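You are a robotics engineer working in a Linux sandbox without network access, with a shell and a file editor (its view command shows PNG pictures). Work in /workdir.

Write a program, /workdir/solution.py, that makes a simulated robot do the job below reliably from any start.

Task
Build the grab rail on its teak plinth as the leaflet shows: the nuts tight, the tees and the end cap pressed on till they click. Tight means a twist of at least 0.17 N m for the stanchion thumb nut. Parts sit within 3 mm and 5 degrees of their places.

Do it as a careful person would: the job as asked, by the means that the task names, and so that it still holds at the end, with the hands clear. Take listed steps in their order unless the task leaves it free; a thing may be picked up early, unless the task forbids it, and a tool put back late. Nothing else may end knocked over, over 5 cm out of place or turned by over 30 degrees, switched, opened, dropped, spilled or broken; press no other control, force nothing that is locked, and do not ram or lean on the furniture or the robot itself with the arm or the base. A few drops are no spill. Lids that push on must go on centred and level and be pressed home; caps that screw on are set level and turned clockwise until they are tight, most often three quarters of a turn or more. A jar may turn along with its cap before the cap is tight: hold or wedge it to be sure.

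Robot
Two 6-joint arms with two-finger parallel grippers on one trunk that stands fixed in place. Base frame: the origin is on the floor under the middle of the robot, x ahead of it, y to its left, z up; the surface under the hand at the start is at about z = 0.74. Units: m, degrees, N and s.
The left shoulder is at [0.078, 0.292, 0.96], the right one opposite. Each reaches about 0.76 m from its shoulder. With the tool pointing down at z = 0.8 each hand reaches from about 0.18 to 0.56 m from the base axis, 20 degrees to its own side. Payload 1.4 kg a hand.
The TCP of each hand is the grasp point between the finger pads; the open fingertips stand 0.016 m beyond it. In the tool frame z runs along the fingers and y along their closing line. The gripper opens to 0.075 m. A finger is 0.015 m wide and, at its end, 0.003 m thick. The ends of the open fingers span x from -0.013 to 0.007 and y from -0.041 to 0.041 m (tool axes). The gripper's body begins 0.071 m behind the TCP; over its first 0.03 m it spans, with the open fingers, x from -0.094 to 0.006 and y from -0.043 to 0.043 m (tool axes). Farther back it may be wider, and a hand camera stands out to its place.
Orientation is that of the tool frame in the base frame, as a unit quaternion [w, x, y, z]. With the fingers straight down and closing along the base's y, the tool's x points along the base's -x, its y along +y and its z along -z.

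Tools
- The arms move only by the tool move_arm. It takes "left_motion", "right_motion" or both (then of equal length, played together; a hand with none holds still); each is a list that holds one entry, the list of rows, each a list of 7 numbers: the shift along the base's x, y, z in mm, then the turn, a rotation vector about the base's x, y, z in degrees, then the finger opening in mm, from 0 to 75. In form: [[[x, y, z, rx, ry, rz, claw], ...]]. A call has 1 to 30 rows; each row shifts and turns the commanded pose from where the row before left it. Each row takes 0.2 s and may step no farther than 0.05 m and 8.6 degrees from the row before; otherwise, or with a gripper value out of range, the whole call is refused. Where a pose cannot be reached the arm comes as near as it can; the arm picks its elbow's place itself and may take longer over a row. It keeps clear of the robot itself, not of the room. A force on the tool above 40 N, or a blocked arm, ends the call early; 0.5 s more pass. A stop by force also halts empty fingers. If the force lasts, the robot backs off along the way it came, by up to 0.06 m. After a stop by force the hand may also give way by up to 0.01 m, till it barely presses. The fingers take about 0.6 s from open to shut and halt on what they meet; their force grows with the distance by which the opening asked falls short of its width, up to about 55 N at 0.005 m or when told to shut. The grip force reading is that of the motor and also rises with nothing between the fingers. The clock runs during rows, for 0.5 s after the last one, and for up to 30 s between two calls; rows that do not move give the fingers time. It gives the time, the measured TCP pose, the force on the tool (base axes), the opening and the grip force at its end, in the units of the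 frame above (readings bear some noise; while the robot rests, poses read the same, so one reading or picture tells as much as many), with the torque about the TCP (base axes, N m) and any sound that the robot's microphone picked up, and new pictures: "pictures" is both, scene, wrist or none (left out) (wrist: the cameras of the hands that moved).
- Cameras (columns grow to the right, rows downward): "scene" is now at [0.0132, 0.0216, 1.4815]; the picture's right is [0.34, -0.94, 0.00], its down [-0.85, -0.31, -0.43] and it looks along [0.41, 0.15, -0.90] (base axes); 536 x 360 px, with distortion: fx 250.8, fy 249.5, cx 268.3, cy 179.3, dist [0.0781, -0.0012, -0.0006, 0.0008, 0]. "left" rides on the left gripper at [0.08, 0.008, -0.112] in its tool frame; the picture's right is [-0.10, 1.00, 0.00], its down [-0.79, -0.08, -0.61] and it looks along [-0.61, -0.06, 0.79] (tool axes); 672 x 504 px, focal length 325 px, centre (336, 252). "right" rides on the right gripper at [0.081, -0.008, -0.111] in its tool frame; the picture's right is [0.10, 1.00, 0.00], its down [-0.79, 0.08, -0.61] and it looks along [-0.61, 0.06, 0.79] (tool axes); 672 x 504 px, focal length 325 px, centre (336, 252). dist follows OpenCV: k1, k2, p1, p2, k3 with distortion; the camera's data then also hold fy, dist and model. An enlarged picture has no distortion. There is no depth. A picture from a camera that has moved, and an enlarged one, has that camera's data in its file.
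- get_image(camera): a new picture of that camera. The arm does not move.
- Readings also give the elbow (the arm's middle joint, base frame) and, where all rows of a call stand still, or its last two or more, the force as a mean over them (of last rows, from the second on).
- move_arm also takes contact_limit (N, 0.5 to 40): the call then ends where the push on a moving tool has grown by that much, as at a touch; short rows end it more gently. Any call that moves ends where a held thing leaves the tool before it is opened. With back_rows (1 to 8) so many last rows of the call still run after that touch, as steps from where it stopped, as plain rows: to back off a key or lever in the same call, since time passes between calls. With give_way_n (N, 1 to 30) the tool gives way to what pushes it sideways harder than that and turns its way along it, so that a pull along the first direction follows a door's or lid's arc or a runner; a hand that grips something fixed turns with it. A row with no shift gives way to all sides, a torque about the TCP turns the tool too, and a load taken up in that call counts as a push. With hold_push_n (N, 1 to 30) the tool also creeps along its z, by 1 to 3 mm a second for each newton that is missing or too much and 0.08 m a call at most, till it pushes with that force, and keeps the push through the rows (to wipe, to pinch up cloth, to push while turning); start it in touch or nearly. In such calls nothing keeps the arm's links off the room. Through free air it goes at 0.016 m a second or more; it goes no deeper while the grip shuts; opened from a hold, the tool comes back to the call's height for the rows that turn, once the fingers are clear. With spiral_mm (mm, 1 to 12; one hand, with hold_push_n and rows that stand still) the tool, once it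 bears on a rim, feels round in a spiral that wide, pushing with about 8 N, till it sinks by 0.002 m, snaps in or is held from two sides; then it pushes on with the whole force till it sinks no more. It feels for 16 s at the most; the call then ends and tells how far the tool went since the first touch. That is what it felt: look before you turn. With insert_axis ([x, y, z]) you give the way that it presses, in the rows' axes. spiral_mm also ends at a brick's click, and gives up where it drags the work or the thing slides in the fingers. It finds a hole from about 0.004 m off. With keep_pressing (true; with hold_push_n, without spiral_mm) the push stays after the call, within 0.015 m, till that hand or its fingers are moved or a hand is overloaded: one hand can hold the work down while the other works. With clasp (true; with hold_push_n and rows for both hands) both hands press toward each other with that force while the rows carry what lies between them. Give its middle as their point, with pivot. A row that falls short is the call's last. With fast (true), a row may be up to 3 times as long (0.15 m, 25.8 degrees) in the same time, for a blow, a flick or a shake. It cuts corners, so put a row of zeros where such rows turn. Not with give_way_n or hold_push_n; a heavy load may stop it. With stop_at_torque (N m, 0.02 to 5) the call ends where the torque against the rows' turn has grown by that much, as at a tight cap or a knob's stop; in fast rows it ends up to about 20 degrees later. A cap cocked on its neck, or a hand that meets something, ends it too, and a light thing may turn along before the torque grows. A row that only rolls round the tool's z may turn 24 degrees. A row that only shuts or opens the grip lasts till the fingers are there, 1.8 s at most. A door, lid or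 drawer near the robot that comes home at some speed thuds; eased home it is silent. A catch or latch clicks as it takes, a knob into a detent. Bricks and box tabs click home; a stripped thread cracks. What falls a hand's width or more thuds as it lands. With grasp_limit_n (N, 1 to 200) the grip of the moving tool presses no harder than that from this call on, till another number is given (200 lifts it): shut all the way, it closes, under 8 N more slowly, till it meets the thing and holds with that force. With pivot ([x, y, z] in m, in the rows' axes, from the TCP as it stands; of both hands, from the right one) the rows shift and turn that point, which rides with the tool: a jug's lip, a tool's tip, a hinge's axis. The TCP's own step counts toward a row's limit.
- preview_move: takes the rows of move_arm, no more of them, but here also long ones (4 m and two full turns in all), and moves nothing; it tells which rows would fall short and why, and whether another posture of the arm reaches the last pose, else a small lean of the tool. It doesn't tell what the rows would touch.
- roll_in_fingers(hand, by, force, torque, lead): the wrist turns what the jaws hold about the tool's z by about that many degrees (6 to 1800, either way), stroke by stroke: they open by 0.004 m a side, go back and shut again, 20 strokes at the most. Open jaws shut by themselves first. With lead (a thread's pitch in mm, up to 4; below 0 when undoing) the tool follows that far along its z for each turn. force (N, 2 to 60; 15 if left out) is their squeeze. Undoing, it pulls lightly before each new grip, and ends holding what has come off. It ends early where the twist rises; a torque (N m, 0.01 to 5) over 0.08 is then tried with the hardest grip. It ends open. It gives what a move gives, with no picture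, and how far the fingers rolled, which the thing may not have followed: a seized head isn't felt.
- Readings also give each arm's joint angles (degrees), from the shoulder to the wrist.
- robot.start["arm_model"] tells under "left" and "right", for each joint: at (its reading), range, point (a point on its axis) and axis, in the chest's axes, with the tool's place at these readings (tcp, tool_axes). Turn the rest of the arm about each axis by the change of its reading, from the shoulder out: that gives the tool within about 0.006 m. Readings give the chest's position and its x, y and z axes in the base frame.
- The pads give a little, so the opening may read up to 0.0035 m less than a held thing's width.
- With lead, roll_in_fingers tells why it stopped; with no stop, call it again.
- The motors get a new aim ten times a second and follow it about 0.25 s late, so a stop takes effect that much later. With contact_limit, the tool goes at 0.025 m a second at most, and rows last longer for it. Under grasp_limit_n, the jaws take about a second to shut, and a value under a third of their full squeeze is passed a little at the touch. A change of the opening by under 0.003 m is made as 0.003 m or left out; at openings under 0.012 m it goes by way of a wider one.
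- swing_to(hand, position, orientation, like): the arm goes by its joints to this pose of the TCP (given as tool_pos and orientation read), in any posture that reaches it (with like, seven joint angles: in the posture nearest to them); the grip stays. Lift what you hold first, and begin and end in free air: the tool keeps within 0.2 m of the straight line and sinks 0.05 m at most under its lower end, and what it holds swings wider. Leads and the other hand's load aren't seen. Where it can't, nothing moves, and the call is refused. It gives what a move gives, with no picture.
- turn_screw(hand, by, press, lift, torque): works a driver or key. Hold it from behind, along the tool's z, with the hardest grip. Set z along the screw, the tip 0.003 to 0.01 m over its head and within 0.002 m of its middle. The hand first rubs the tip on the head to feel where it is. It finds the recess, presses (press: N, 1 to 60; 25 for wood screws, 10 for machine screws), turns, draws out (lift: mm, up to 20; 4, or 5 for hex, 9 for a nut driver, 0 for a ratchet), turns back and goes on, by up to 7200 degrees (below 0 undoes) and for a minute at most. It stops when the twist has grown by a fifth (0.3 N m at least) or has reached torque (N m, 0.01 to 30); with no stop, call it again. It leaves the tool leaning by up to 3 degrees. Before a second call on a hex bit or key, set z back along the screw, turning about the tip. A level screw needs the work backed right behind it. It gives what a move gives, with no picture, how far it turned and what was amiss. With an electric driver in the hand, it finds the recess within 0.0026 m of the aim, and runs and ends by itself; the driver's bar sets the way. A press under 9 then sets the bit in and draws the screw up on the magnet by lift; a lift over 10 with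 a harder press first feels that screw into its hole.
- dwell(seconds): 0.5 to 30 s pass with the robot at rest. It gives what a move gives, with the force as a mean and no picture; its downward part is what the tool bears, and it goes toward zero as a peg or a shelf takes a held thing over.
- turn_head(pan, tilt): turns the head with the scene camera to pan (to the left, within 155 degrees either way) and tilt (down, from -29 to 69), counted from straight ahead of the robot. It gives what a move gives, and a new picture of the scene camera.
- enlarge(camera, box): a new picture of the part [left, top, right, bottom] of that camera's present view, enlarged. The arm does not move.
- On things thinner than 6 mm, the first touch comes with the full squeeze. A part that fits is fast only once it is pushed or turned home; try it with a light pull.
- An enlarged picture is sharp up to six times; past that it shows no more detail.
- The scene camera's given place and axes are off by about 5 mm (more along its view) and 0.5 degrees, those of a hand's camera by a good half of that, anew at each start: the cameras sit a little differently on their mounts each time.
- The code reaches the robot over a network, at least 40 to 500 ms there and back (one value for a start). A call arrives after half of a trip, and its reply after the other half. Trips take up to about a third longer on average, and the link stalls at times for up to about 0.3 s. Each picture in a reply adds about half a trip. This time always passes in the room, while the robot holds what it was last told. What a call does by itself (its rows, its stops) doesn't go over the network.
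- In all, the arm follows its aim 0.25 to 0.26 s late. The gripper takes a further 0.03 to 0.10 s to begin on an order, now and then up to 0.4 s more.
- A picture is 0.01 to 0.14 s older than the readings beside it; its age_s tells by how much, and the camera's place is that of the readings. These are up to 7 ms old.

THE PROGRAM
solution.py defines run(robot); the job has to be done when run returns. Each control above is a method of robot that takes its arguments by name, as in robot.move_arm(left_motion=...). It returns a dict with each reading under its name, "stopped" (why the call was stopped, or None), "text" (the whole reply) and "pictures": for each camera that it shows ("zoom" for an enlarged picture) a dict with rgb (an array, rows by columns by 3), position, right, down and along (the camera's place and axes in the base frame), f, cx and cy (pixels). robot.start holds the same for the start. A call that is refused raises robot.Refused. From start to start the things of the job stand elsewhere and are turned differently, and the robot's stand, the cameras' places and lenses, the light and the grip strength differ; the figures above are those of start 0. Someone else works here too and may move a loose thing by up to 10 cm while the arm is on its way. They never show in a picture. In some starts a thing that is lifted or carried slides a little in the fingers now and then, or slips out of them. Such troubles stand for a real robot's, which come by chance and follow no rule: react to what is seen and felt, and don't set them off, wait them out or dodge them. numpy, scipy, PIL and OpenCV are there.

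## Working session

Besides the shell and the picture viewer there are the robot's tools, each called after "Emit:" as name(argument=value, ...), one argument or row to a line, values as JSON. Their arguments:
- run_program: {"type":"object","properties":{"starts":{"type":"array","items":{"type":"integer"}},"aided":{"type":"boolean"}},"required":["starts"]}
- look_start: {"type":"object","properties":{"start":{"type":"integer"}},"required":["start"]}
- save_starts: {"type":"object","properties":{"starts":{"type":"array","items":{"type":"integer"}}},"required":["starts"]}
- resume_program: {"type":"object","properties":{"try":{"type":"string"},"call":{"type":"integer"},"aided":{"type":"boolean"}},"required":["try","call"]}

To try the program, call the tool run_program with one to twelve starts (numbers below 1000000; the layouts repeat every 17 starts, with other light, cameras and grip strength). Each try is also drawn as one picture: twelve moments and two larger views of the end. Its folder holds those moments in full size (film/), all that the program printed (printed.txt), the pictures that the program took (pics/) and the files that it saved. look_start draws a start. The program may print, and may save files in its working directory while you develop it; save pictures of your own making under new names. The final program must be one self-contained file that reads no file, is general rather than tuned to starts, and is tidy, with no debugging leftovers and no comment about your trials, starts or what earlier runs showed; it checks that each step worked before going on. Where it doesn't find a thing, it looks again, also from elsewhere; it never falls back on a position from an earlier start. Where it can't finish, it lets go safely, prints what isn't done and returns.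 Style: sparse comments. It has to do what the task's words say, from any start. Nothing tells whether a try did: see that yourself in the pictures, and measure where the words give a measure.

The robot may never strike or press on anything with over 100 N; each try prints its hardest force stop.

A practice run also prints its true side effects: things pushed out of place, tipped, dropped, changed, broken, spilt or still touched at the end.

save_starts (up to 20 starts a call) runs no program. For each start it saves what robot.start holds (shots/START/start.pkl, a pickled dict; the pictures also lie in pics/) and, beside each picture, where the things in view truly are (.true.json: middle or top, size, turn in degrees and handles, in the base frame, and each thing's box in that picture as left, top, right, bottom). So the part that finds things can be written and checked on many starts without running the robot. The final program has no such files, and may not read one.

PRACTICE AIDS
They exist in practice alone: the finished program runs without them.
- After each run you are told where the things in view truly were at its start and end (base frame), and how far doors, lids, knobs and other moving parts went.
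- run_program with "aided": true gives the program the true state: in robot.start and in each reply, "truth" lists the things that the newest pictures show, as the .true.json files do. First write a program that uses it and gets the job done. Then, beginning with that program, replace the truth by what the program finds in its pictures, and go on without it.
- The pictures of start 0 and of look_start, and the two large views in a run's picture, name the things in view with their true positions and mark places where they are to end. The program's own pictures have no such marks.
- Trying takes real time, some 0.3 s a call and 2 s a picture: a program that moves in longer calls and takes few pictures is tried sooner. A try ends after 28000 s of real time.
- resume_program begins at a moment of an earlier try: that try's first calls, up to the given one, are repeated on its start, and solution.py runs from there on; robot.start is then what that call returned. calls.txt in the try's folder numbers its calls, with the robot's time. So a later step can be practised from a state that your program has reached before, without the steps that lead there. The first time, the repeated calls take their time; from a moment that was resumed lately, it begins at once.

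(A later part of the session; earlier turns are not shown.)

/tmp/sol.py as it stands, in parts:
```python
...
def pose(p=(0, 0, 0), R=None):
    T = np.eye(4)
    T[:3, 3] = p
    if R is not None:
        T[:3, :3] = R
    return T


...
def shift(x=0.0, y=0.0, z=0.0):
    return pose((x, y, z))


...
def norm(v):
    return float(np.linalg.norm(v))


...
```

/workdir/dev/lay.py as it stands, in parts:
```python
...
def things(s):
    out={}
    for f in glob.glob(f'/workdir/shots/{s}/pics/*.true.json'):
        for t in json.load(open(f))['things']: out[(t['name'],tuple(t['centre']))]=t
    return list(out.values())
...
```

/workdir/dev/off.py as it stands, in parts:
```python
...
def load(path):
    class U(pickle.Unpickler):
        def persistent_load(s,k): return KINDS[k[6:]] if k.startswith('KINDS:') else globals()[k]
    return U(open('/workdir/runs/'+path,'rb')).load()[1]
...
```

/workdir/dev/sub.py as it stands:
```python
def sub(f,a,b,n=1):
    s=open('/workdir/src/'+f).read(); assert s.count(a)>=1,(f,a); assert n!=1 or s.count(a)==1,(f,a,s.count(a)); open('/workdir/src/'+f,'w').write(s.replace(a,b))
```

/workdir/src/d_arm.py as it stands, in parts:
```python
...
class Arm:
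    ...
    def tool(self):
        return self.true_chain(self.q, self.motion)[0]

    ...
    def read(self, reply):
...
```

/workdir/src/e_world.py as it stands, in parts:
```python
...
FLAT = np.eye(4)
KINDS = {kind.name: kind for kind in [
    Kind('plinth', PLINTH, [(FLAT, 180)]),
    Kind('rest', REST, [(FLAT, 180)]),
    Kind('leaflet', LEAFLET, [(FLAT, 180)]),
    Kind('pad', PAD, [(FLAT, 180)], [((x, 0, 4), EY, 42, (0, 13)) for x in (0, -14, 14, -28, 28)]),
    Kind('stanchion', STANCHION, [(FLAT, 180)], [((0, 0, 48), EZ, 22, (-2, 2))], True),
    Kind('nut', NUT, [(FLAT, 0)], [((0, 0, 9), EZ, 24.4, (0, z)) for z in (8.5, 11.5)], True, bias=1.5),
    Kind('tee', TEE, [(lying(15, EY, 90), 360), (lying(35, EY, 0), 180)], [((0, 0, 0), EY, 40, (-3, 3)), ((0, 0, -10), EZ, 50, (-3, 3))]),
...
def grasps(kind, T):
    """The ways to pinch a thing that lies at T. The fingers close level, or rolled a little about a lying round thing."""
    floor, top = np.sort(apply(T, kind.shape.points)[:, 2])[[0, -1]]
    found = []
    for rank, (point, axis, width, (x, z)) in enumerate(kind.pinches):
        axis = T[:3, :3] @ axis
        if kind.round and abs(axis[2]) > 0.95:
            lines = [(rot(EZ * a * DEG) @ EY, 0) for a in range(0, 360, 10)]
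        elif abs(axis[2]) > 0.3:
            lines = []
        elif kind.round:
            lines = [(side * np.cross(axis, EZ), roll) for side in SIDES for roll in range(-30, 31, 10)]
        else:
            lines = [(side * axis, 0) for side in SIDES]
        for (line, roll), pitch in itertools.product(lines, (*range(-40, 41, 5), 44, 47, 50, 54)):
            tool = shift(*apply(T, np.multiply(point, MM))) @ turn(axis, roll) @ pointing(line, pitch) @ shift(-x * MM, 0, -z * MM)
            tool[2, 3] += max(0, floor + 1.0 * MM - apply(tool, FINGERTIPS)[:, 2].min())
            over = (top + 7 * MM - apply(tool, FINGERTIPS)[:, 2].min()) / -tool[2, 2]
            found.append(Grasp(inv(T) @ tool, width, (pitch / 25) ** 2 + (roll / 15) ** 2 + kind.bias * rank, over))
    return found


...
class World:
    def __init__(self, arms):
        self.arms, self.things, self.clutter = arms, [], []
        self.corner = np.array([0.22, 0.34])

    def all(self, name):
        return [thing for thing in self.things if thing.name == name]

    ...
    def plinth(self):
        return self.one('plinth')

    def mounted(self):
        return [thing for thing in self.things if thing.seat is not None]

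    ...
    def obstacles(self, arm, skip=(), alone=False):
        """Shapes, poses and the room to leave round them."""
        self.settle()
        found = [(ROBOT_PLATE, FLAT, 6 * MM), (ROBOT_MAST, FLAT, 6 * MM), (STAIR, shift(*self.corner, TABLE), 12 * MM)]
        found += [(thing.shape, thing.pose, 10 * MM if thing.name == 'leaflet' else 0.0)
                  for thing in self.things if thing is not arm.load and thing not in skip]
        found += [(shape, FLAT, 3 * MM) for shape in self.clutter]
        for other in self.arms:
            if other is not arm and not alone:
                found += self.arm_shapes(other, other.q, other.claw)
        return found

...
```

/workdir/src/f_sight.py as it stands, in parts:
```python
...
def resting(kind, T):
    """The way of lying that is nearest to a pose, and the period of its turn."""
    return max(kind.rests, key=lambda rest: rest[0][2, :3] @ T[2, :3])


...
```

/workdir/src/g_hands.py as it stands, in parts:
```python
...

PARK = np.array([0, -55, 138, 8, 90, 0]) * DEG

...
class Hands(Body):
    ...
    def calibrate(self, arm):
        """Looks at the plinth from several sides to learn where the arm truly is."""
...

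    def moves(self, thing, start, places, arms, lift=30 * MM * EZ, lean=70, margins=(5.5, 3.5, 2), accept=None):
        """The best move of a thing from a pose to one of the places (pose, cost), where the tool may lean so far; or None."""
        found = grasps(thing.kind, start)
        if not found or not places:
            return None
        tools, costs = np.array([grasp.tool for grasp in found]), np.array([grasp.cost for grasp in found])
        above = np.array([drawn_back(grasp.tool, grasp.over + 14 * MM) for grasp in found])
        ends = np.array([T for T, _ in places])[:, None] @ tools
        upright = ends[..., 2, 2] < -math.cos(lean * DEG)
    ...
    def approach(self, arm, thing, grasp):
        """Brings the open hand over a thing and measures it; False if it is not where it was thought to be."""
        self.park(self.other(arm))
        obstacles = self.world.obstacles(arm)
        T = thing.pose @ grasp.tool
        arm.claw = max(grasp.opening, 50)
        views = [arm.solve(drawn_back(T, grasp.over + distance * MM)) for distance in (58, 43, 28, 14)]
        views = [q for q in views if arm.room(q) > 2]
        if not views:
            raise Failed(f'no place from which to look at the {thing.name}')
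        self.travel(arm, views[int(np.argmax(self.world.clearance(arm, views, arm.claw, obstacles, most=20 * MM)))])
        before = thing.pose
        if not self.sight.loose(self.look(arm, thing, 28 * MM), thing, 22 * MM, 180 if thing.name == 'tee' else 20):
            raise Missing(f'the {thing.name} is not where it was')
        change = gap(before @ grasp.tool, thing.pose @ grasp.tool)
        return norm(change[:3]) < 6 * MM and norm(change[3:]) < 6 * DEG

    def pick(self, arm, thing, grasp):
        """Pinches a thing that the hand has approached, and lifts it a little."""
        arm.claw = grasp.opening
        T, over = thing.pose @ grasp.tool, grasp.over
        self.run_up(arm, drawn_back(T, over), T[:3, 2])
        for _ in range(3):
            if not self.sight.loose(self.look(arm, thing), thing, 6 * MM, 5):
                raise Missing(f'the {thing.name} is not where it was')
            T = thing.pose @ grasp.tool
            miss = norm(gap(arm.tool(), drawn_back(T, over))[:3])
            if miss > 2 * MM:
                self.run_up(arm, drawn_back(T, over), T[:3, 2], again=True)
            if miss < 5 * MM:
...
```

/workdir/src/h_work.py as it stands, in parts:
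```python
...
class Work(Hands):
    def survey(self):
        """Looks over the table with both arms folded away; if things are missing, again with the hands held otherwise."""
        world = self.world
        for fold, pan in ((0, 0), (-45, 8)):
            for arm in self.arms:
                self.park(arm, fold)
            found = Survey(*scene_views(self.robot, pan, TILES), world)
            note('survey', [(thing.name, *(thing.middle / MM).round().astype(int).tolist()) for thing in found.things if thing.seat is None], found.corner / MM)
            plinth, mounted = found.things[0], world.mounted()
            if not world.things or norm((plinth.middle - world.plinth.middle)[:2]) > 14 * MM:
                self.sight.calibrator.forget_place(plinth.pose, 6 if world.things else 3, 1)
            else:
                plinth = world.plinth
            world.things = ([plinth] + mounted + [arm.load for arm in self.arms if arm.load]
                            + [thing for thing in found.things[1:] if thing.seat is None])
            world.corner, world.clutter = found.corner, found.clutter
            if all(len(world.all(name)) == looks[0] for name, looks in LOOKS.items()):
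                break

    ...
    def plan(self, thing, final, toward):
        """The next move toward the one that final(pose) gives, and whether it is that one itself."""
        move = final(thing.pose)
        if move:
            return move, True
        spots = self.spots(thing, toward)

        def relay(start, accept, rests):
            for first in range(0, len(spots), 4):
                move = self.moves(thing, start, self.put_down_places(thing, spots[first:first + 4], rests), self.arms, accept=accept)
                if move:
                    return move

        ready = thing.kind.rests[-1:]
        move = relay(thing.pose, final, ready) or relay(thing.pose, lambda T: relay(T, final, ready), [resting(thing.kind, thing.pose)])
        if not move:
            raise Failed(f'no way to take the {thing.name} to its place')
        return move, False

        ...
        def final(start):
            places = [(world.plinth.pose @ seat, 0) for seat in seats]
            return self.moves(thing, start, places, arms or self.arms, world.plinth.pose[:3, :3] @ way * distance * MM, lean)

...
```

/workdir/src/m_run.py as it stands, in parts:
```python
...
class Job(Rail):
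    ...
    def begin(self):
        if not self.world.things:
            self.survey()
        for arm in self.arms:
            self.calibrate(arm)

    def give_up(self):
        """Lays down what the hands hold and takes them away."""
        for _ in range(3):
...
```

```bash
cd /workdir && python3 - <<'EOF'
exec(open('/workdir/dev/sub.py').read())
sub('e_world.py',"""[((0, 0, 9), EZ, 24.4, (0, z)) for z in (8.5, 11.5)], True, bias=1.5)""","""[((0, 0, h), EZ, 24.6, (0, z)) for h, z in ((9, 8.5), (9, 11.5), (11, 13))], True, bias=1.5)""")
sub('e_world.py',"44, 47, 50, 54)","44, 47, 50, 52, 54, 55.5)")
sub('g_hands.py',"""            T = thing.pose @ grasp.tool
            miss =""","""            T = self.within_reach(thing) @ grasp.tool
            miss =""")
sub('g_hands.py',"""        T, over = thing.pose @ grasp.tool, grasp.over
""","""        T, over = self.within_reach(thing) @ grasp.tool, grasp.over
""")
sub('g_hands.py',"""    def moves(self, thing,""","""    def within_reach(self, thing):
        \"\"\"A thing's pose, drawn in if it seems to lie beyond the longest reach: so far out, places are known less well.\"\"\"
        way = min((thing.middle - arm.points[0] for arm in self.arms), key=norm) * (1, 1, 0)
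        return shift(*way * min(0, REACH / norm(way) - 1)) @ thing.pose

    def moves(self, thing,""")
sub('g_hands.py',"""PARK = np""","""REACH = 0.715
PARK = np""")
sub('h_work.py',"""        move = final(thing.pose)
        if move:""","""        start = self.within_reach(thing)
        move = final(start)
        if move:""")
sub('h_work.py',"move = relay(thing.pose, final, ready) or relay(thing.pose, lambda T: relay(T, final, ready), [resting(thing.kind, thing.pose)])",
 "move = relay(start, final, ready) or relay(start, lambda T: relay(T, final, ready), [resting(thing.kind, start)])")
sub('h_work.py',"""            plinth, mounted = found.things[0], world.mounted()
""","""            plinth, mounted, self.plinth_from_head = found.things[0], world.mounted(), found.things[0].middle
            for thing in found.things:
                thing.pose = shift(*world.skew) @ thing.pose
""")
sub('h_work.py',"world.corner, world.clutter = found.corner, found.clutter","world.corner, world.clutter = found.corner + world.skew[:2], found.clutter")
sub('e_world.py',"found += [(shape, FLAT, 3 * MM) for shape in self.clutter]","found += [(shape, shift(*self.skew), 3 * MM) for shape in self.clutter]")
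sub('e_world.py',"""        self.corner = np.array([0.22, 0.34])
""","""        self.corner = np.array([0.22, 0.34])
        # How far from where the head sees things the hands find them.
        self.skew = np.zeros(3)
""")
sub('m_run.py',"""            self.calibrate(arm)
""","""            self.calibrate(arm)
        self.world.skew = (self.world.plinth.middle - self.plinth_from_head) * (1, 1, 0)
        self.survey()
""")
EOF
cat >> dev/harness.py <<'EOF'
_restore5=restore
def restore(path,robot):
    h=_restore5(path,robot); h.world.__dict__.setdefault('skew',np.zeros(3)); return h
EOF
cat > dev/reach2.py <<'EOF'
exec(open('/workdir/dev/off.py').read())
for run in ('052_start7/ck_9.pkl','052_start5/ck_8.pkl'):
  h=load(run); h.world.skew=np.zeros(3)
  for t in h.world.things: t.kind=KINDS[t.name]; t.shape=t.kind.shape
  h.world.things=[t for t in h.world.things if t.name in('plinth','nut') or t.seat is not None]; h.world.clutter=[]
  nut=[t for t in h.world.all('nut') if t.seat is None][0]
  for arm in h.arms:
    for a in (9,-20):
      o=''
      for r in np.arange(.700,.724,.003):
        nut.pose=pose((*(arm.points[0]+r*rot(EZ*a*DEG)@EX)[:2],TABLE))
        m=h.moves(nut,nut.pose,[(shift(-.1)@nut.pose,0)],[arm])
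        o+=' %.0f:'%(r*1e3)+('-' if not m else '%.0f/%.1f'%(math.degrees(math.acos(-m.grasp.tool[2,2])),inv(m.grasp.tool)[2,3]*1e3))
      print(arm.name,a,o)
print(norm((np.array([.759,-.186,0])-h.right.points[0])[:2]))
EOF
python3 dev/reach2.py; W=190 dev/n.sh 052_start5 630 900
```

```text
left 9  700:54/19.5 703:54/19.5 706:56/19.2 709:56/19.2 712:- 715:- 718:- 721:- 724:-
left -20  700:- 703:- 706:- 709:- 712:- 715:- 718:- 721:- 724:-
right 9  700:52/19.8 703:52/19.8 706:54/19.5 709:54/19.5 712:54/19.5 715:56/19.2 718:56/19.2 721:- 724:-
right -20  700:52/19.8 703:52/19.8 706:54/19.5 709:54/19.5 712:54/19.5 715:56/19.2 718:- 721:- 724:-
left 9  700:52/19.8 703:54/19.5 706:54/19.5 709:54/19.5 712:56/19.2 715:56/19.2 718:- 721:- 724:-
left -20  700:- 703:- 706:- 709:- 712:- 715:- 718:- 721:- 724:-
right 9  700:52/19.8 703:54/19.5 706:54/19.5 709:54/19.5 712:54/19.5 715:56/19.2 718:- 721:- 724:-
right -20  700:52/19.8 703:52/19.8 706:54/19.5 709:54/19.5 712:54/19.5 715:56/19.2 718:- 721:- 724:-
0.7083338266664949
[630 1209s] LEFT tee [ 0.1 -0.  -0.2  0.1  0.  -1.2]
[630 1209s] CHECKPOINT 12 630
[638 1229s] pick grip [ 1.  -0.3  2.9] [-5.6  0.3  1.4] [  8.   68.7  46.8  57.   87.6 101.8]
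[639 1231s] pick again [1.8 1.1 2.6] [ 2.  -0.7  1. ]
[655 1260s] pick tube [ 3.  -0.8  3.7] [0.5 0.3 0.7] [  9.7  65.4  50.9  69.3 100.5 104.4]
[656 1263s] pick again [ 2.4 -0.6  1.9] [ 4.3 -0.7  0.8]
[668 1285s] line_up 0 [-2.2  8.4  3.9 -2.2  8.4  3.4] [ 0.7 -0.1  0. ]
[670 1288s] line_up 1 [-0.7  5.1 -0.3 -0.6  5.1 -0.5] [ 0.3 -0.3  0.2]
[671 1291s] shove 372 379.0 [ 1.9  6.9  2.1  1.  -0.   0.5] [ 3.2  4.6 -2.2] [-3.  -1.4 -0.9]
[673 1299s] shove 368 378.4 [-0.2 10.4  1.5  1.5 -0.1  1.3] [ 3.   5.4 -2.2] [-2.4 -1.8 -0.7]
[681 1311s] line_up 0 [2.1 7.1 0.9 1.9 7.1 0.8] [ 0.2  0.1 -0.3]
[683 1315s] line_up 1 [ 0.5  5.9  0.3  1.7  5.9 -0.9] [ 1.7 -0.2  1.8]
[685 1318s] line_up 2 [ 0.3  5.6  0.   0.5  5.6 -0.3] [ 0.4 -0.   0.3]
[686 1320s] shove 372 377.2 [-0.9  5.2  1.4  0.7 -0.   0.5] [ 2.7  3.5 -1.2] [-2.3 -3.3  0. ]
[688 1328s] shove 368 369.0 [ 0.1  1.  -1.5 -0.1  0.   0.2] [ 3.9  2.4 -3.8] [-2.5 -2.6 -0.6]
[689 1329s] shove 360 360.4 [-0.7  0.4 -1.2  0.1 -0.   0.1] [ 2.8  1.2 -2.6] [-2.5 -2.4 -0.8]
[690 1331s] shove 352 353.0 [-0.4  1.  -1.   0.1 -0.   0.1] [ 2.9  1.6 -2.8] [-2.5 -3.  -0.3]
[697 1342s] pick grip [-1.6  2.5  1.1] [ 0.4 -0.3  0.9] [ 30.2  38.7 105.5  32.8  91.2  -2.5]
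[698 1344s] pick again [-1.8  1.   0.6] [ 1.1 -0.3  2. ]
[704 1369s] line_up 0 [-1.7  2.1 32.4 -2.6  2.1 30.1] [ 0.9 -0.7 -0.3]
[706 1372s] line_up 1 [ 0.1  0.2 37.5  0.8  0.2 36.4] [ 0.4 -0.2  0.3]
[710 1377s] grip [-0.8  2.1  2.9 -0.5  2.1  3.8] [2.7 3.9 1.6]
[712 1379s] grip [ 1.2 -0.5  1.   1.2 -0.5  1. ] [-1.1 -3.   0.6]
[713 1381s] shove 340 342.3 [-0.9  2.1 -2.4 -0.   0.   0. ] [ 1.7  1.4 -4. ] [-0.4 -3.   0.3]
[714 1383s] shove 329 333.8 [-1.   4.5 -0.8  0.6 -0.   0.3] [ 2.3  1.6 -3. ] [-0.7 -3.4  0.9]
[715 1384s] shove 318 328.4 [-1.4 10.1  0.2  1.4 -0.1  0.8] [ 6.7  4.9 -3.1] [-0.1 -1.1  1.3]
[716 1386s] shove 310 317.0 [-0.8  7.   0.8  1.6 -0.1  0.5] [-0.7  1.  -3.8] [-0.4 -2.5  0.1]
[719 1390s] retake [-0.8 10.   2.9] [ 0.3 -0.  -1. ] [-0.  1. -0.] 148.37088382612615
[727 1420s] shove 309 311.7 [ 1.   2.4 -9.6  0.5 -0.   0.7] [ 3.7  3.1 -2.9] [-0.3 -1.9  0.7]
[728 1421s] shove 298 302.6 [-0.2  4.4 -8.8  1.1 -0.   1.1] [ 4.5  2.1 -1.5] [-0.4 -2.4  1. ]
[729 1423s] shove 287 298.5 [ 1.4 11.2 -7.2  2.  -0.1  1.1] [ 2.8  3.9 -2.3] [ 0.1 -2.   0.3]
[730 1425s] shove 279 292.4 [ 1.3 13.7 -5.9  3.1 -0.1  1.3] [ 1.8  4.7 -1.1] [ 0.  -1.2  1.9]
[731 1427s] shove 272 290.1 [ 1.7 17.6 -5.7  3.3 -0.1  1.3] [ 2.4  5.3 -0.6] [-0.9 -1.5  1.3]
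[732 1429s] shove 270 287.4 [ 1.7 17.1 -5.1  3.8 -0.1  1.5] [ 1.3  4.  -0.5] [-0.6 -2.6  1.9]
[733 1431s] shove 267 284.3 [ 1.  16.8 -4.8  4.1 -0.2  1.7] [ 3.7  5.3 -1.6] [-0.6 -1.5  1.2]
[734 1433s] shove 264 282.8 [ 1.5 18.2 -4.5  4.3 -0.2  1.7] [-2.2  3.1 -3. ] [-0.9 -2.3  1.4]
[735 1434s] shove 280 285.6 [-0.3  5.2 -3.6  2.  -0.1  0.9] [-2.6 -1.1 -2.4] [-0.8 -0.8 -0.4]
[737 1442s] shove 269 279.8 [ 1.  10.3 -4.5  1.9 -0.1  0.8] [2.7 5.  0.3] [-3.  -5.8  0.6]
[738 1444s] shove 260 274.9 [ 1.1 14.9 -3.7  3.4 -0.1  1.1] [ 2.   4.1 -1.7] [-3.4 -5.6  0. ]
[739 1446s] shove 255 271.6 [ 1.8 16.6 -3.5  3.9 -0.2  1.2] [0.9 5.4 0.3] [-2.1 -5.4  0. ]
[740 1448s] shove 252 269.1 [ 2.  17.2 -3.2  4.2 -0.2  1.2] [ 1.9  5.7 -1. ] [-3.1 -5.1 -0.7]
[741 1450s] shove 249 268.6 [ 2.  19.4 -3.2  4.5 -0.2  1.3] [ 1.1  5.4 -2. ] [-2.6 -5.3  0.5]
[742 1452s] shove 265 271.8 [ 0.6  6.6 -3.2  2.3 -0.1  0.7] [-3.1 -1.6  0.5] [-2.4 -4.8  1.1]
[744 1460s] shove 254 265.2 [ 0.7 11.  -3.8  2.2 -0.1  0.8] [ 2.7  5.4 -0.1] [-3.  -5.7 -0.1]
[745 1462s] shove 245 259.6 [ 1.3 14.3 -2.9  3.3 -0.1  1.1] [1.3 5.3 0.1] [-3.1 -5.5  1.4]
[746 1464s] shove 240 256.0 [ 1.5 16.2 -2.7  3.6 -0.1  1.1] [2.6 5.5 0. ] [-2.  -5.8  0.3]
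[747 1466s] shove 236 252.0 [ 1.7 15.8 -2.3  3.8 -0.2  1.1] [ 2.   4.4 -0.5] [-3.2 -5.6  0.6]
[748 1468s] shove 232 248.2 [ 1.4 16.1 -2.   4.2 -0.2  1.2] [-0.6  5.3 -1.5] [-3.7 -5.   0.3]
[749 1469s] shove 228 246.6 [ 1.6 18.2 -1.8  4.5 -0.2  1.3] [-0.5  3.6 -1.6] [-3.5 -4.  -0.2]
[750 1470s] shove 244 249.6 [ 0.5  5.3 -1.7  2.2 -0.1  0.6] [-3.2 -1.3 -1. ] [-3.6 -5.5  0.3]
[752 1478s] shove 233 243.2 [ 1.5  9.9 -1.6  2.2 -0.1  0.4] [ 0.8  4.1 -0.3] [-4.  -5.9 -0.2]
[753 1480s] shove 223 237.3 [ 1.2 14.  -1.4  3.4 -0.1  0.8] [2.7 3.3 1.8] [-3.7 -6.1  0.6]
[754 1482s] shove 217 232.3 [ 1.3 14.8 -1.1  3.8 -0.2  1. ] [1.3 4.6 1.1] [-2.5 -4.8  0.2]
[755 1484s] shove 212 231.8 [ 1.3 19.3  1.4  5.1 -0.2  1.1] [1.7 5.1 2.3] [-2.2 -3.7 -0.8]
[756 1485s] shove 228 234.8 [ 0.5  6.5 -1.1  2.6 -0.1  0.7] [-5.5 -1.1 -0.4] [-2.6 -3.6  0.4]
[758 1493s] shove 217 229.5 [ 1.6 12.1 -0.9  2.6 -0.1  0.4] [0.6 4.2 0.4] [-3.6 -5.6  0. ]
[759 1495s] shove 209 226.9 [ 1.5 17.3  1.6  4.2 -0.2  0.8] [1.4 4.8 1.8] [-2.9 -6.5  0.2]
[760 1497s] shove 207 226.1 [ 1.5 19.1  1.5  4.6 -0.2  0.9] [1.2 5.8 3. ] [-1.6 -4.6  0.7]
[760 1497s] TROUBLE thread_tube Failed the tube does not go through @ thread_tube>feed 
[765 1503s] retake [-0. 11.  8.] [ 0.  0. -1.] [-0. -1. -0.] 120.0
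[772 1520s] shove 215 225.1 [-0.  10.  -0.7  0.9 -0.   0.5] [1.3 4.3 2.7] [-2.  -3.7  1. ]
[773 1522s] shove 205 221.9 [ 1.1 16.6  1.5  2.1 -0.1  0.2] [2.5 5.7 4.5] [-2.5 -3.9  0.9]
[774 1524s] shove 202 221.4 [ 1.1 19.3  1.4  2.2 -0.1  0.3] [0.6 6.1 3.7] [-2.6 -2.9  1.2]
[775 1524s] shove 218 220.9 [ 0.   2.8 -0.9  1.5 -0.1  0.2] [0.4 5.5 4. ] [-2.4 -3.1 -0.1]
[780 1539s] shove 204 215.0 [ 0.8 10.4  1.1  2.3 -0.1  0.2] [-0.8  2.2  0.8] [-0.6 -0.2  2. ]
[781 1541s] shove 195 214.3 [ 0.9 19.   0.4  2.3 -0.1  0.2] [2.3 7.2 3.1] [-0.3  1.7  2.5]
[782 1542s] shove 194 213.9 [ 0.9 19.4  0.2  2.3 -0.1  0.3] [2.1 6.2 3.9] [0.3 1.7 1.8]
[783 1544s] shove 210 216.7 [ 1.7  6.2 -2.8  0.8 -0.  -0.3] [-4.7 -0.8  1.4] [0.8 1.7 1.9]
[785 1551s] shove 199 208.1 [ 2.1  8.7 -2.5  0.4 -0.  -0.4] [2.4 3.9 1.8] [1.3 1.4 2.3]
[786 1553s] shove 188 204.3 [ 2.5 15.7 -1.9  1.6 -0.1 -0.3] [2.4 6.4 2.5] [0.  0.5 2. ]
[787 1555s] shove 184 202.7 [ 1.7 18.2 -1.4  1.8 -0.1  0. ] [-2.1  5.7  3.4] [1.1 1.1 0.7]
[788 1556s] shove 200 204.9 [ 0.3  4.5 -1.2  1.5 -0.1  0.2] [2.3 0.  1.5] [-0.3  1.2  1.2]
[790 1564s] shove 189 198.0 [ 2.8  8.5 -0.7  0.5 -0.  -0.6] [2.5 4.6 3.2] [0.2 0.7 0.5]
[791 1565s] shove 178 196.5 [ 2.8 17.9 -0.8  1.9 -0.1 -0.4] [2.9 6.2 3.1] [0.8 1.1 1.9]
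[792 1567s] shove 177 196.7 [ 2.5 19.8 -0.8  2.1 -0.1 -0.3] [2.5 6.9 2.7] [0.1 1.1 1. ]
[793 1568s] shove 193 199.3 [-1.   6.7 -1.6  1.4 -0.1  1. ] [0.8 0.9 2.1] [-0.3  0.6  0.9]
[795 1576s] shove 182 187.9 [ 2.   6.3  0.8 -0.2  0.  -0.8] [2.9 3.9 3.7] [0.6 0.8 1.3]
[796 1578s] shove 171 185.8 [ 1.9 15.1  0.9  1.7 -0.1 -0.5] [2.9 6.2 4.6] [0.2 1.  0. ]
[797 1579s] shove 166 184.8 [ 2.4 18.6  0.6  2.3 -0.1 -0.4] [1.  6.9 3.6] [0.  1.4 1.5]
[798 1580s] shove 182 188.4 [-1.   6.5 -0.8  1.1 -0.1  0.9] [4.9 1.8 3.5] [0.5 1.6 0.9]
[800 1588s] shove 171 177.3 [ 2.3  6.4  1.9  0.1 -0.  -1. ] [2.1 3.8 5.2] [0.6 1.2 1. ]
[801 1590s] shove 160 175.8 [ 2.9 15.6  0.6  1.9 -0.1 -0.7] [2.1 5.1 4.9] [-0.9  1.1  1. ]
[802 1591s] shove 156 175.2 [ 3.2 19.1  0.7  2.2 -0.1 -0.7] [3.  7.7 4.9] [0.2 0.3 0.7]
[802 1591s] TROUBLE thread_tube Failed the tube does not go through @ thread_tube>feed 
[816 1604s] survey [('plinth', 413, 145, 765), ('leaflet', 754, 122, 873), ('rest', 561, 195, 755), ('cap', 613, -2, 753)] [266.2 490.5]
[816 1604s] retake [-0. 11.  8.] [ 0.  0. -1.] [-0. -1. -0.] 120.0
[823 1623s] shove 170 180.6 [ 3.  10.2  0.9  1.2 -0.1 -1.4] [2.8 4.3 2.5] [ 0.5 -0.2  0. ]
[824 1625s] shove 161 178.9 [ 2.8 18.  -0.4  2.1 -0.1 -0.9] [2.6 7.1 3.7] [ 0.4 -0.7  0. ]
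[825 1627s] shove 159 179.0 [ 2.7 19.8 -1.8  2.1 -0.1 -0.8] [3.3 8.2 2.8] [ 0.8  0.1 -0.4]
[826 1628s] shove 175 181.6 [-2.1  6.7 -2.7  1.4 -0.1  2.1] [-0.2  0.1  0.4] [-0.2 -0.5  1.1]
[828 1635s] shove 164 169.5 [ 0.5  5.7 -4.5 -0.2  0.  -0.6] [2.6 3.1 1.4] [0.6 0.2 0.2]
[829 1637s] shove 153 161.2 [ 0.3  8.3 -5.7  0.4 -0.  -0.4] [2.1 3.3 1.7] [0.6 0.1 0.6]
[830 1639s] shove 142 149.6 [ 0.   7.7 -5.5  0.3 -0.  -0.4] [2.7 2.2 0. ] [ 0.9 -0.5  1.5]
[831 1641s] shove 131 137.9 [-0.4  7.  -5.3  0.3 -0.  -0.4] [1.3 2.7 1.3] [ 0.7 -0.2  0.8]
[832 1643s] shove 121 128.5 [-0.1  7.5 -5.4  0.3 -0.  -0.4] [3.4 2.5 0.2] [0.4 0.  0.5]
[833 1644s] shove 116 122.2 [ 0.1  6.2 -5.2  0.3 -0.  -0.4] [-3.1  2.1 -0.6] [ 0.  -0.6 -0.2]
[834 1646s] shove 106 119.7 [ 0.3 13.6 -5.   1.4 -0.1 -0.4] [-3.1  5.5  0.2] [-0.4  0.3  0.7]
[835 1647s] shove 116 120.3 [-0.1  4.2 -4.6  1.5 -0.1 -0.5] [-4.2  4.2 -2. ] [ 0.4  0.2 -0.2]
[835 1647s] CHECKPOINT 13 835
[843 1662s] pick cap [-0.4  1.6  0.4] [-7.3 -4.3  0.6] [28.2 74.  44.2 23.1 89.7 -3.3]
[856 1686s] pick cap [-1.1  1.   0.7] [-9.6 -3.1  1.7] [ 17.9  76.2  43.8  52.3  62.8 107.9]
[863 1698s] line_up 0 [ -0.4 -21.8  -0.4] [ 0.2 -0.3  0.1]
[865 1701s] ENTRY cap 17 9.2 [-2.9 -2.7  0.7]
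[867 1704s] press 0.25 [(array([-0.6, -9.8, -1.4]), array([-3.2,  1.9, -0.4, -0. , -0.1,  0.5])), (array([-1. ,  6.9,  0.8]), array([-0.9, -4. , -4. ,  1. ,  0.4, -1.1]))] 
[868 1706s] REPLY move_arm heard: snap
[868 1706s] press 0.38 [(array([ -0.9, -14.8,  -2.4]), array([-3.5,  3.6,  0.5, -0.3,  0. ,  0.5])), (array([-0.6, 12. ,  2.8]), array([-1.2, -5. , -4.3,  0.8,  0.5, -1.4]))] heard: snap
[871 1710s] CHECKPOINT 14 871
[874 1715s] grip ends [-80.   71.2] 0.34 -0.02
[881 1731s] nudge [ 0.2 -0.5 -0. ] [-7.9 -8.7  0.5]
[886 1738s] grip ends [-75.5  76.5] 0.34 -0.02
[892 1748s] grip ends [-74.   77.5] 0.34 -0.02
[892 1748s] RESULT 1.75 [  -0.  -123.   111.7]
[892 1748s] TROUBLE finish Failed the grip has slid off the middle @ finish 
```

```bash
cd /workdir; ls; wc -l src/*; ls runs | tail -5; cat src/k_rail.py
```

```text
bak
dev
mont.py
pics
runs
shots
solution.py
src
start0
worlds
    85 src/a_math.py
   123 src/b_shapes.py
   206 src/c_vision.py
   250 src/d_arm.py
   207 src/e_world.py
   242 src/f_sight.py
   232 src/f_survey.py
   294 src/g_hands.py
   225 src/h_work.py
   177 src/j_job.py
   283 src/k_rail.py
    51 src/m_run.py
  2375 total
052_start7
053_start7
054_start7
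055_start7
056_start7


# The tube's place is given by the y (mm) of its head's shoulder on the plinth.
TUBE_LENGTH, TUBE_HOME, CAP_HOME, CAP_DEPTH = 260, 120, -123, 17
TUBE_AT_TEE, TUBE_IN_GRIP, TUBE_BEARS_GRIP, TUBE_THROUGH = (y + TUBE_LENGTH for y in (120, 60, -45, -100))


def on_rail(y):
    return shift(0, y * MM, RAIL_HEIGHT * MM)


class Rail(Stanchions):
    def tube_place(self):
        self.world.settle()
        return (inv(self.world.plinth.pose) @ self.world.one('tube').pose)[1, 3] / MM

    def tube_tool(self, y):
        """The pose of the left tool that holds the tube in the tees at that place, with its tip raised where that would droop."""
        roll = (inv(self.world.plinth.pose) @ self.left.tool() @ self.left.load.grip)[:3, 0]
        tipped = on_rail(100) @ turn(EX, -1.2 * (TUBE_THROUGH < y < TUBE_BEARS_GRIP)) @ shift(y=(y - 100) * MM)
        return self.tool_for(self.left, tipped @ turn(EY, math.degrees(math.atan2(-roll[2], roll[0]))))

    def watch_tube(self, slant):
        """Measures the tube's tip and the left tee with the right hand, looking about so many degrees from above."""
        world, eye, views = self.world, self.right, []
        for swing, pitch, y, distance in itertools.product(range(0, 81, 20), range(-30, 41, 10), (130, 90), (0.19, 0.23, 0.27)):
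            R = turn(EZ, swing) @ pointing(EY, pitch)
            sight = R[:3, :3] @ eye.mount[:3, :3] @ (0, -0.35, 0.94)
            cost = abs(math.degrees(math.atan2(sight[0], -sight[2])) - slant) / 10 + 3 * abs(sight[1]) + 15 * distance + (130 - y) / 50
            views.append((cost, (world.plinth.pose @ on_rail(y))[:3, 3], pose(R=world.plinth.pose[:3, :3]) @ R, 0.37, distance))
        eye.claw = 75
        if not self.take_view(eye, views, world.obstacles(eye)):
            raise Failed('no place from which to watch the tube')
        self.measure(self.left, eye=eye)

    def start_tube(self):
        """Puts the tube's tip into the left tee, while the right hand watches."""
        arm, seat = self.bring('tube', turns(on_rail(TUBE_AT_TEE), EY, range(-40, 41, 10)), EY, 25, 35, [self.left])
        self.watch_tube(55)
        for _ in range(4):
            self.run_up(arm, self.tool_for(arm, seat, (0, 10, 0)), -self.world.plinth.pose[:3, 1])
            self.watch_tube(55)
            self.watch_tube(-5)
            self.line_up(arm, seat, EY, 6, box((0,), (-TUBE_LENGTH, 40 - TUBE_LENGTH), (0,)), self.right)
            if not self.shove(TUBE_AT_TEE - 8):
                self.wiggle(arm, self.tube_tool(TUBE_AT_TEE - 5), EY, 4.5 * MM)
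            if self.shove(TUBE_AT_TEE - 12) and self.shove(TUBE_AT_TEE - 20) and self.shove(TUBE_AT_TEE - 28):
                return
            self.glide(arm, self.tube_tool(TUBE_AT_TEE + 20), 5)
        raise Failed('the tube does not go into the left tee')

    def shove(self, y):
        """Pushes the tube on to that place; tells whether it followed."""
        self.advance(self.left, self.tube_tool(y))
        note('shove', '%.0f %.1f' % (y, self.tube_place()), gap(self.tube_tool(y), self.left.tool()) / UNITS, self.left.force, self.right.force)
        return self.tube_place() < y + 4.5

    def bring_grip(self, take=True):
        seats = [seat for end in turns(on_rail(0), EZ, (0, 180)) for seat in turns(end, EY, range(-40, 41, 10))]
        return self.bring('grip', seats, EZ, 55, 50, [self.right], take)

    def hold_grip(self):
        """Holds the leather grip between the tees."""
        arm, seat = self.bring_grip()
        ends = box((0,), (-76, 76), (0,))
        self.measure(arm)
        self.line_up(arm, seat, EZ, 37, ends, within=1.5 * MM)
        self.advance(arm, self.tool_for(arm, seat, (0, 0, 6)))
        self.measure(arm)
        for attempt in range(4):
            self.run_up(arm, self.tool_for(arm, seat), -EZ, True)
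            self.measure(arm)
            error = apply(inv(self.world.plinth.pose) @ arm.load.pose, ends) - apply(seat, ends)
            note('grip', error.ravel() / MM, arm.force)
            if np.abs(error).max() < (1 + attempt / 3) * MM:
                return
        if np.abs(error).max() > 3 * MM:
            raise Failed('the grip does not go between the tees')

    def stroke_end(self, tool, width, start):
        """How far the tube can be pushed from a place by a tool that has that pose in the tube's frame."""
        arm, world, tube = self.left, self.world, self.world.all('tube')
        places = np.r_[np.arange(start, TUBE_HOME, -8), TUBE_HOME]
        q = arm.solve(np.array([world.plinth.pose @ on_rail(y) @ tool for y in places]))
        good = arm.room(q) > 3
        for rows, alone in ((places > TUBE_THROUGH - 10, False), (places <= TUBE_THROUGH - 10, True)):
            if (rows & good).any():
                good[rows & good] = world.clearance(arm, q[rows & good], width, world.obstacles(arm, tube, alone), most=8 * MM) > 2.5 * MM
        return places[max(0, np.argmin(np.r_[good, False]) - 1)]

    def retake_tube(self):
        """Pinches the tube, which lies in the tees, where it can be pushed farthest; by its head if that gets it home."""
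        arm, world, tube = self.left, self.world, self.world.one('tube')
        place, obstacles, options = self.tube_place(), world.obstacles(arm, [tube]), []
        for (y, width), side, pitch, roll in itertools.product(((9, 29), (12, 29), (-22, 22), (-45, 22), (-70, 22)), SIDES,
                                                               range(-45, 46, 15), range(-30, 31, 15)):
            tool = shift(y=y * MM) @ turn(EY, roll) @ turn(EZ, side * 90) @ pointing(EY, pitch) @ shift(MM, 0, (-3 if y < 10 else -8) * MM)
            options.append(Grasp(tool, width, abs(pitch) / 30 + abs(roll) / 20 + (9 - y) / 5 * (y < 9) + (y > 9)))
        best, farthest = None, place - 15 if place > TUBE_HOME + 15 else math.inf
        for grasp in sorted(options, key=lambda grasp: grasp.cost):
            T = world.plinth.pose @ on_rail(place) @ grasp.tool
            q = arm.solve(np.array([T, drawn_back(T, 45 * MM)]))
            if arm.room(q).min() > 4 and world.clearance(arm, q, grasp.opening, obstacles, most=8 * MM).min() > 3 * MM:
                end = self.stroke_end(grasp.tool, grasp.width, place)
                if end < farthest - 10 or end == TUBE_HOME:
                    best, farthest = grasp, end
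                if end == TUBE_HOME:
                    break
        if not best:
            raise Failed('no way to push the tube on')
        note('retake', best.tool[:3, 3] / MM, best.tool[:3, 2], best.tool[:3, 0], farthest)
        arm.claw = best.opening
        self.travel(arm, arm.solve(drawn_back(world.plinth.pose @ on_rail(place) @ best.tool, 45 * MM)))
        view = self.look(arm)
        self.sight.plinth(arm, view)
        if not self.sight.in_tees(view, tube):
            raise Missing('the tube is not where it was')
        T = tube.pose @ best.tool
        self.run_up(arm, drawn_back(T, 25 * MM), T[:3, 2])
        self.run_up(arm, drawn_back(T, 25 * MM), T[:3, 2], again=True)
        self.advance(arm, T)
        self.set_claw(arm, 0)
        if abs(arm.width + 1 - best.width) > 4:
            raise Missing('the fingers did not close on the tube')
        arm.load, tube.grip, tube.seat = tube, inv(arm.tool()) @ tube.pose, None
        tube.grip[1, 3] = inv(best.tool)[1, 3]
        arm.lag, arm.weight, arm.busy = np.zeros(6), 0.0, True
        return farthest

    def leave_tube(self):
        """Lets go of the tube; while most of it is outside, it tips in the left tee."""
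        tube, place = self.left.load, self.tube_place()
        self.advance(self.left, self.tube_tool(place))
        self.release(self.left)
        self.left.busy = False
        tube.seat = on_rail(100) @ turn(EX, -np.interp(place, (235, 275, 320), (0, 1.5, 4.5))) @ shift(y=(place - 100) * MM)
        self.withdraw(self.left)

    def feed(self, goal):
        """Pushes the tube on in short steps; where it meets a rim, the grip or the tube is waggled to lead its tip in."""
        snags, aim = 0, self.tube_place()
        while (place := self.tube_place()) > goal + 3:
            hard = aim < place - 12
            aim = max(aim - 11, place - 20, goal - max(0, place - aim))
            self.shove(aim)
            if hard and self.tube_place() > place - 2:
                snags, aim = snags + 1, place - 4
                if snags > 4:
                    raise Failed('the tube does not go through')
                self.shove(aim)
                if self.right.load and place > TUBE_BEARS_GRIP:
                    self.wiggle(self.right, self.right.tool(), EY, 5 * MM)
                else:
                    tee = self.world.plinth.pose @ on_rail(100)
                    self.wiggle(self.left, self.tube_tool(place), tee[:3, 1], (2.5 + 0.6 * snags) * DEG, tee[:3, 3], 3 + snags / 2)

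    def thread_tube(self):
        """Pushes the tube through the left tee, the grip and the right tee, till its head is home."""
        left, right = self.arms
        if self.world.one('tube').seat is None:
            self.bring_grip(take=False)
            self.start_tube()
            left.busy = True
            try:
                self.attempt(self.hold_grip, tries=3)
                self.feed(TUBE_IN_GRIP)
            except Exception:
                left.busy = False
                raise
            right.busy = True
        while True:
            if left.load:
                tool = inv(self.world.plinth.pose @ on_rail(self.tube_place())) @ self.tube_tool(self.tube_place())
                end = self.stroke_end(tool, left.width, self.tube_place())
            else:
                end = self.retake_tube()
            self.feed(max(end, TUBE_BEARS_GRIP))
            if right.load and end <= TUBE_THROUGH:
                right.busy = False
                self.let_go(right, on_rail(0))
                self.park(right)
            self.feed(max(end, TUBE_HOME + 8))
            if end == TUBE_HOME:
                return self.seat_tube()
            self.leave_tube()

    def seat_tube(self):
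        """Pushes on till the head stops at the left tee, and takes that for its place."""
        for y in (TUBE_HOME - 4, TUBE_HOME - 14):
            self.shove(y)
        error = self.tube_place() - TUBE_HOME
        if abs(error) > 8:
            raise Failed('the tube does not go home')
        self.left.load.grip = self.left.load.grip @ shift(y=-error * MM)
        self.shove(TUBE_HOME - 4)

    def back_tube(self):
        """Has the left hand hold the tube's head against the left tee."""
        if not self.left.load:
            self.park(self.right)
            self.retake_tube()
            self.seat_tube()

    def set_cap(self):
        """Presses the cap on while the left hand backs the tube's head."""
        seats = turns(on_rail(CAP_HOME) @ turn(EX, 90), EZ, range(0, 360, 10))
        if not self.left.load:
            self.bring('cap', seats, -EY, CAP_DEPTH + 20, 62, [self.right], False)
        self.back_tube()
        arm, seat = self.bring('cap', seats, -EY, CAP_DEPTH + 20, 62, [self.right])
        self.enter(arm, seat, -EY, CAP_DEPTH, 6, np.zeros((1, 3)))
        self.advance(arm, self.tool_for(arm, seat, (0, -4, 0)), 2.5)
        way = self.world.plinth.pose[:3, 1]
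        if not self.press({arm: self.tool_for(arm, seat, (0, -2, 0)), self.left: self.tube_tool(TUBE_HOME)}, {arm: 42 * way, self.left: -44 * way}):
            raise Failed('the cap does not click')
        self.let_go(arm, seat)

    def inspect(self):
        """A close view of the rail from the head, placed by the plinth."""
        self.park(self.right)
        region = apply(self.world.plinth.pose, box((-80, 80), (-160, 160), (0, 130)))
        view = scene_views(self.robot, 5, [region])[1][0]
        if not self.sight.plinth(None, view, learn=False):
            raise Missing('the plinth is not where it was')
        return view

    def centre_grip(self):
        """Slides the grip along the tube to the middle between the tees."""
        world, arm, grip = self.world, self.right, self.world.one('grip')
        for tries in range(6):
            offset = self.sight.grip_offset(self.inspect())
            if offset is None:
                raise Missing('the grip is not to be seen between the tees')
            if abs(offset) < 0.7 + 0.15 * tries:
                return
            self.back_tube()
            move = self.moves(grip, grip.pose, [(grip.pose, 0)], [arm], lift=10 * MM * EZ)
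            if not move:
                raise Failed('the grip is out of reach')
            arm.claw = move.grasp.opening
            self.travel(arm, arm.solve(drawn_back(grip.pose @ move.grasp.tool, 45 * MM)))
            self.measure(arm)
            T, way = grip.pose @ move.grasp.tool, -np.sign(offset) * world.plinth.pose[:3, 1]
            self.glide(arm, T, 8)
            for again in (False, True):
                self.run_up(arm, T, way, again)
            self.set_claw(arm, 0, grip.kind.squeeze)
            goal = shift(*(abs(offset) * MM * way)) @ arm.tool()
            for _ in range(4):
                self.advance(arm, goal, 1)
                note('nudge', gap(arm.tool(), goal)[:3] / MM, arm.force)
                if gap(arm.tool(), goal)[:3] @ way < 0.4 * MM:
                    break
            self.set_claw(arm, move.grasp.opening)
            self.withdraw(arm)
        raise Failed('the grip does not stay in the middle')

    def finish(self):
        """Centres the grip, takes both hands away and looks at the result."""
        self.centre_grip()
        if self.left.load:
            self.leave_tube()
        self.park(self.left)
        view, tube = self.inspect(), self.world.one('tube')
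        tube.seat = on_rail(TUBE_HOME)
        offset, cap = self.sight.grip_offset(view), self.sight.seated(view, self.world.one('cap'), box((0,), (0, 3, -3), (0,)) / MM)
        note('RESULT', offset, cap is not None and cap[:3, 3] / MM)
        if offset is None or abs(offset) > 1.6:
            raise Failed('the grip has slid off the middle')
        if cap is None or abs(cap[1, 3] / MM - CAP_HOME) > 2:
            self.back_tube()
            raise Failed('the tube and its cap are not home')

    def recover(self):
        left = self.left
        if left.busy and not self.holds(left):
            self.world.one('tube').seat = on_rail(self.tube_place()) if self.tube_place() < TUBE_IN_GRIP + 8 else None
            left.busy = False
        if left.busy and self.tube_place() < TUBE_IN_GRIP + 8:
            if not left.in_step:
                self.regain_step(left)
            self.leave_tube()
        super().recover()
```

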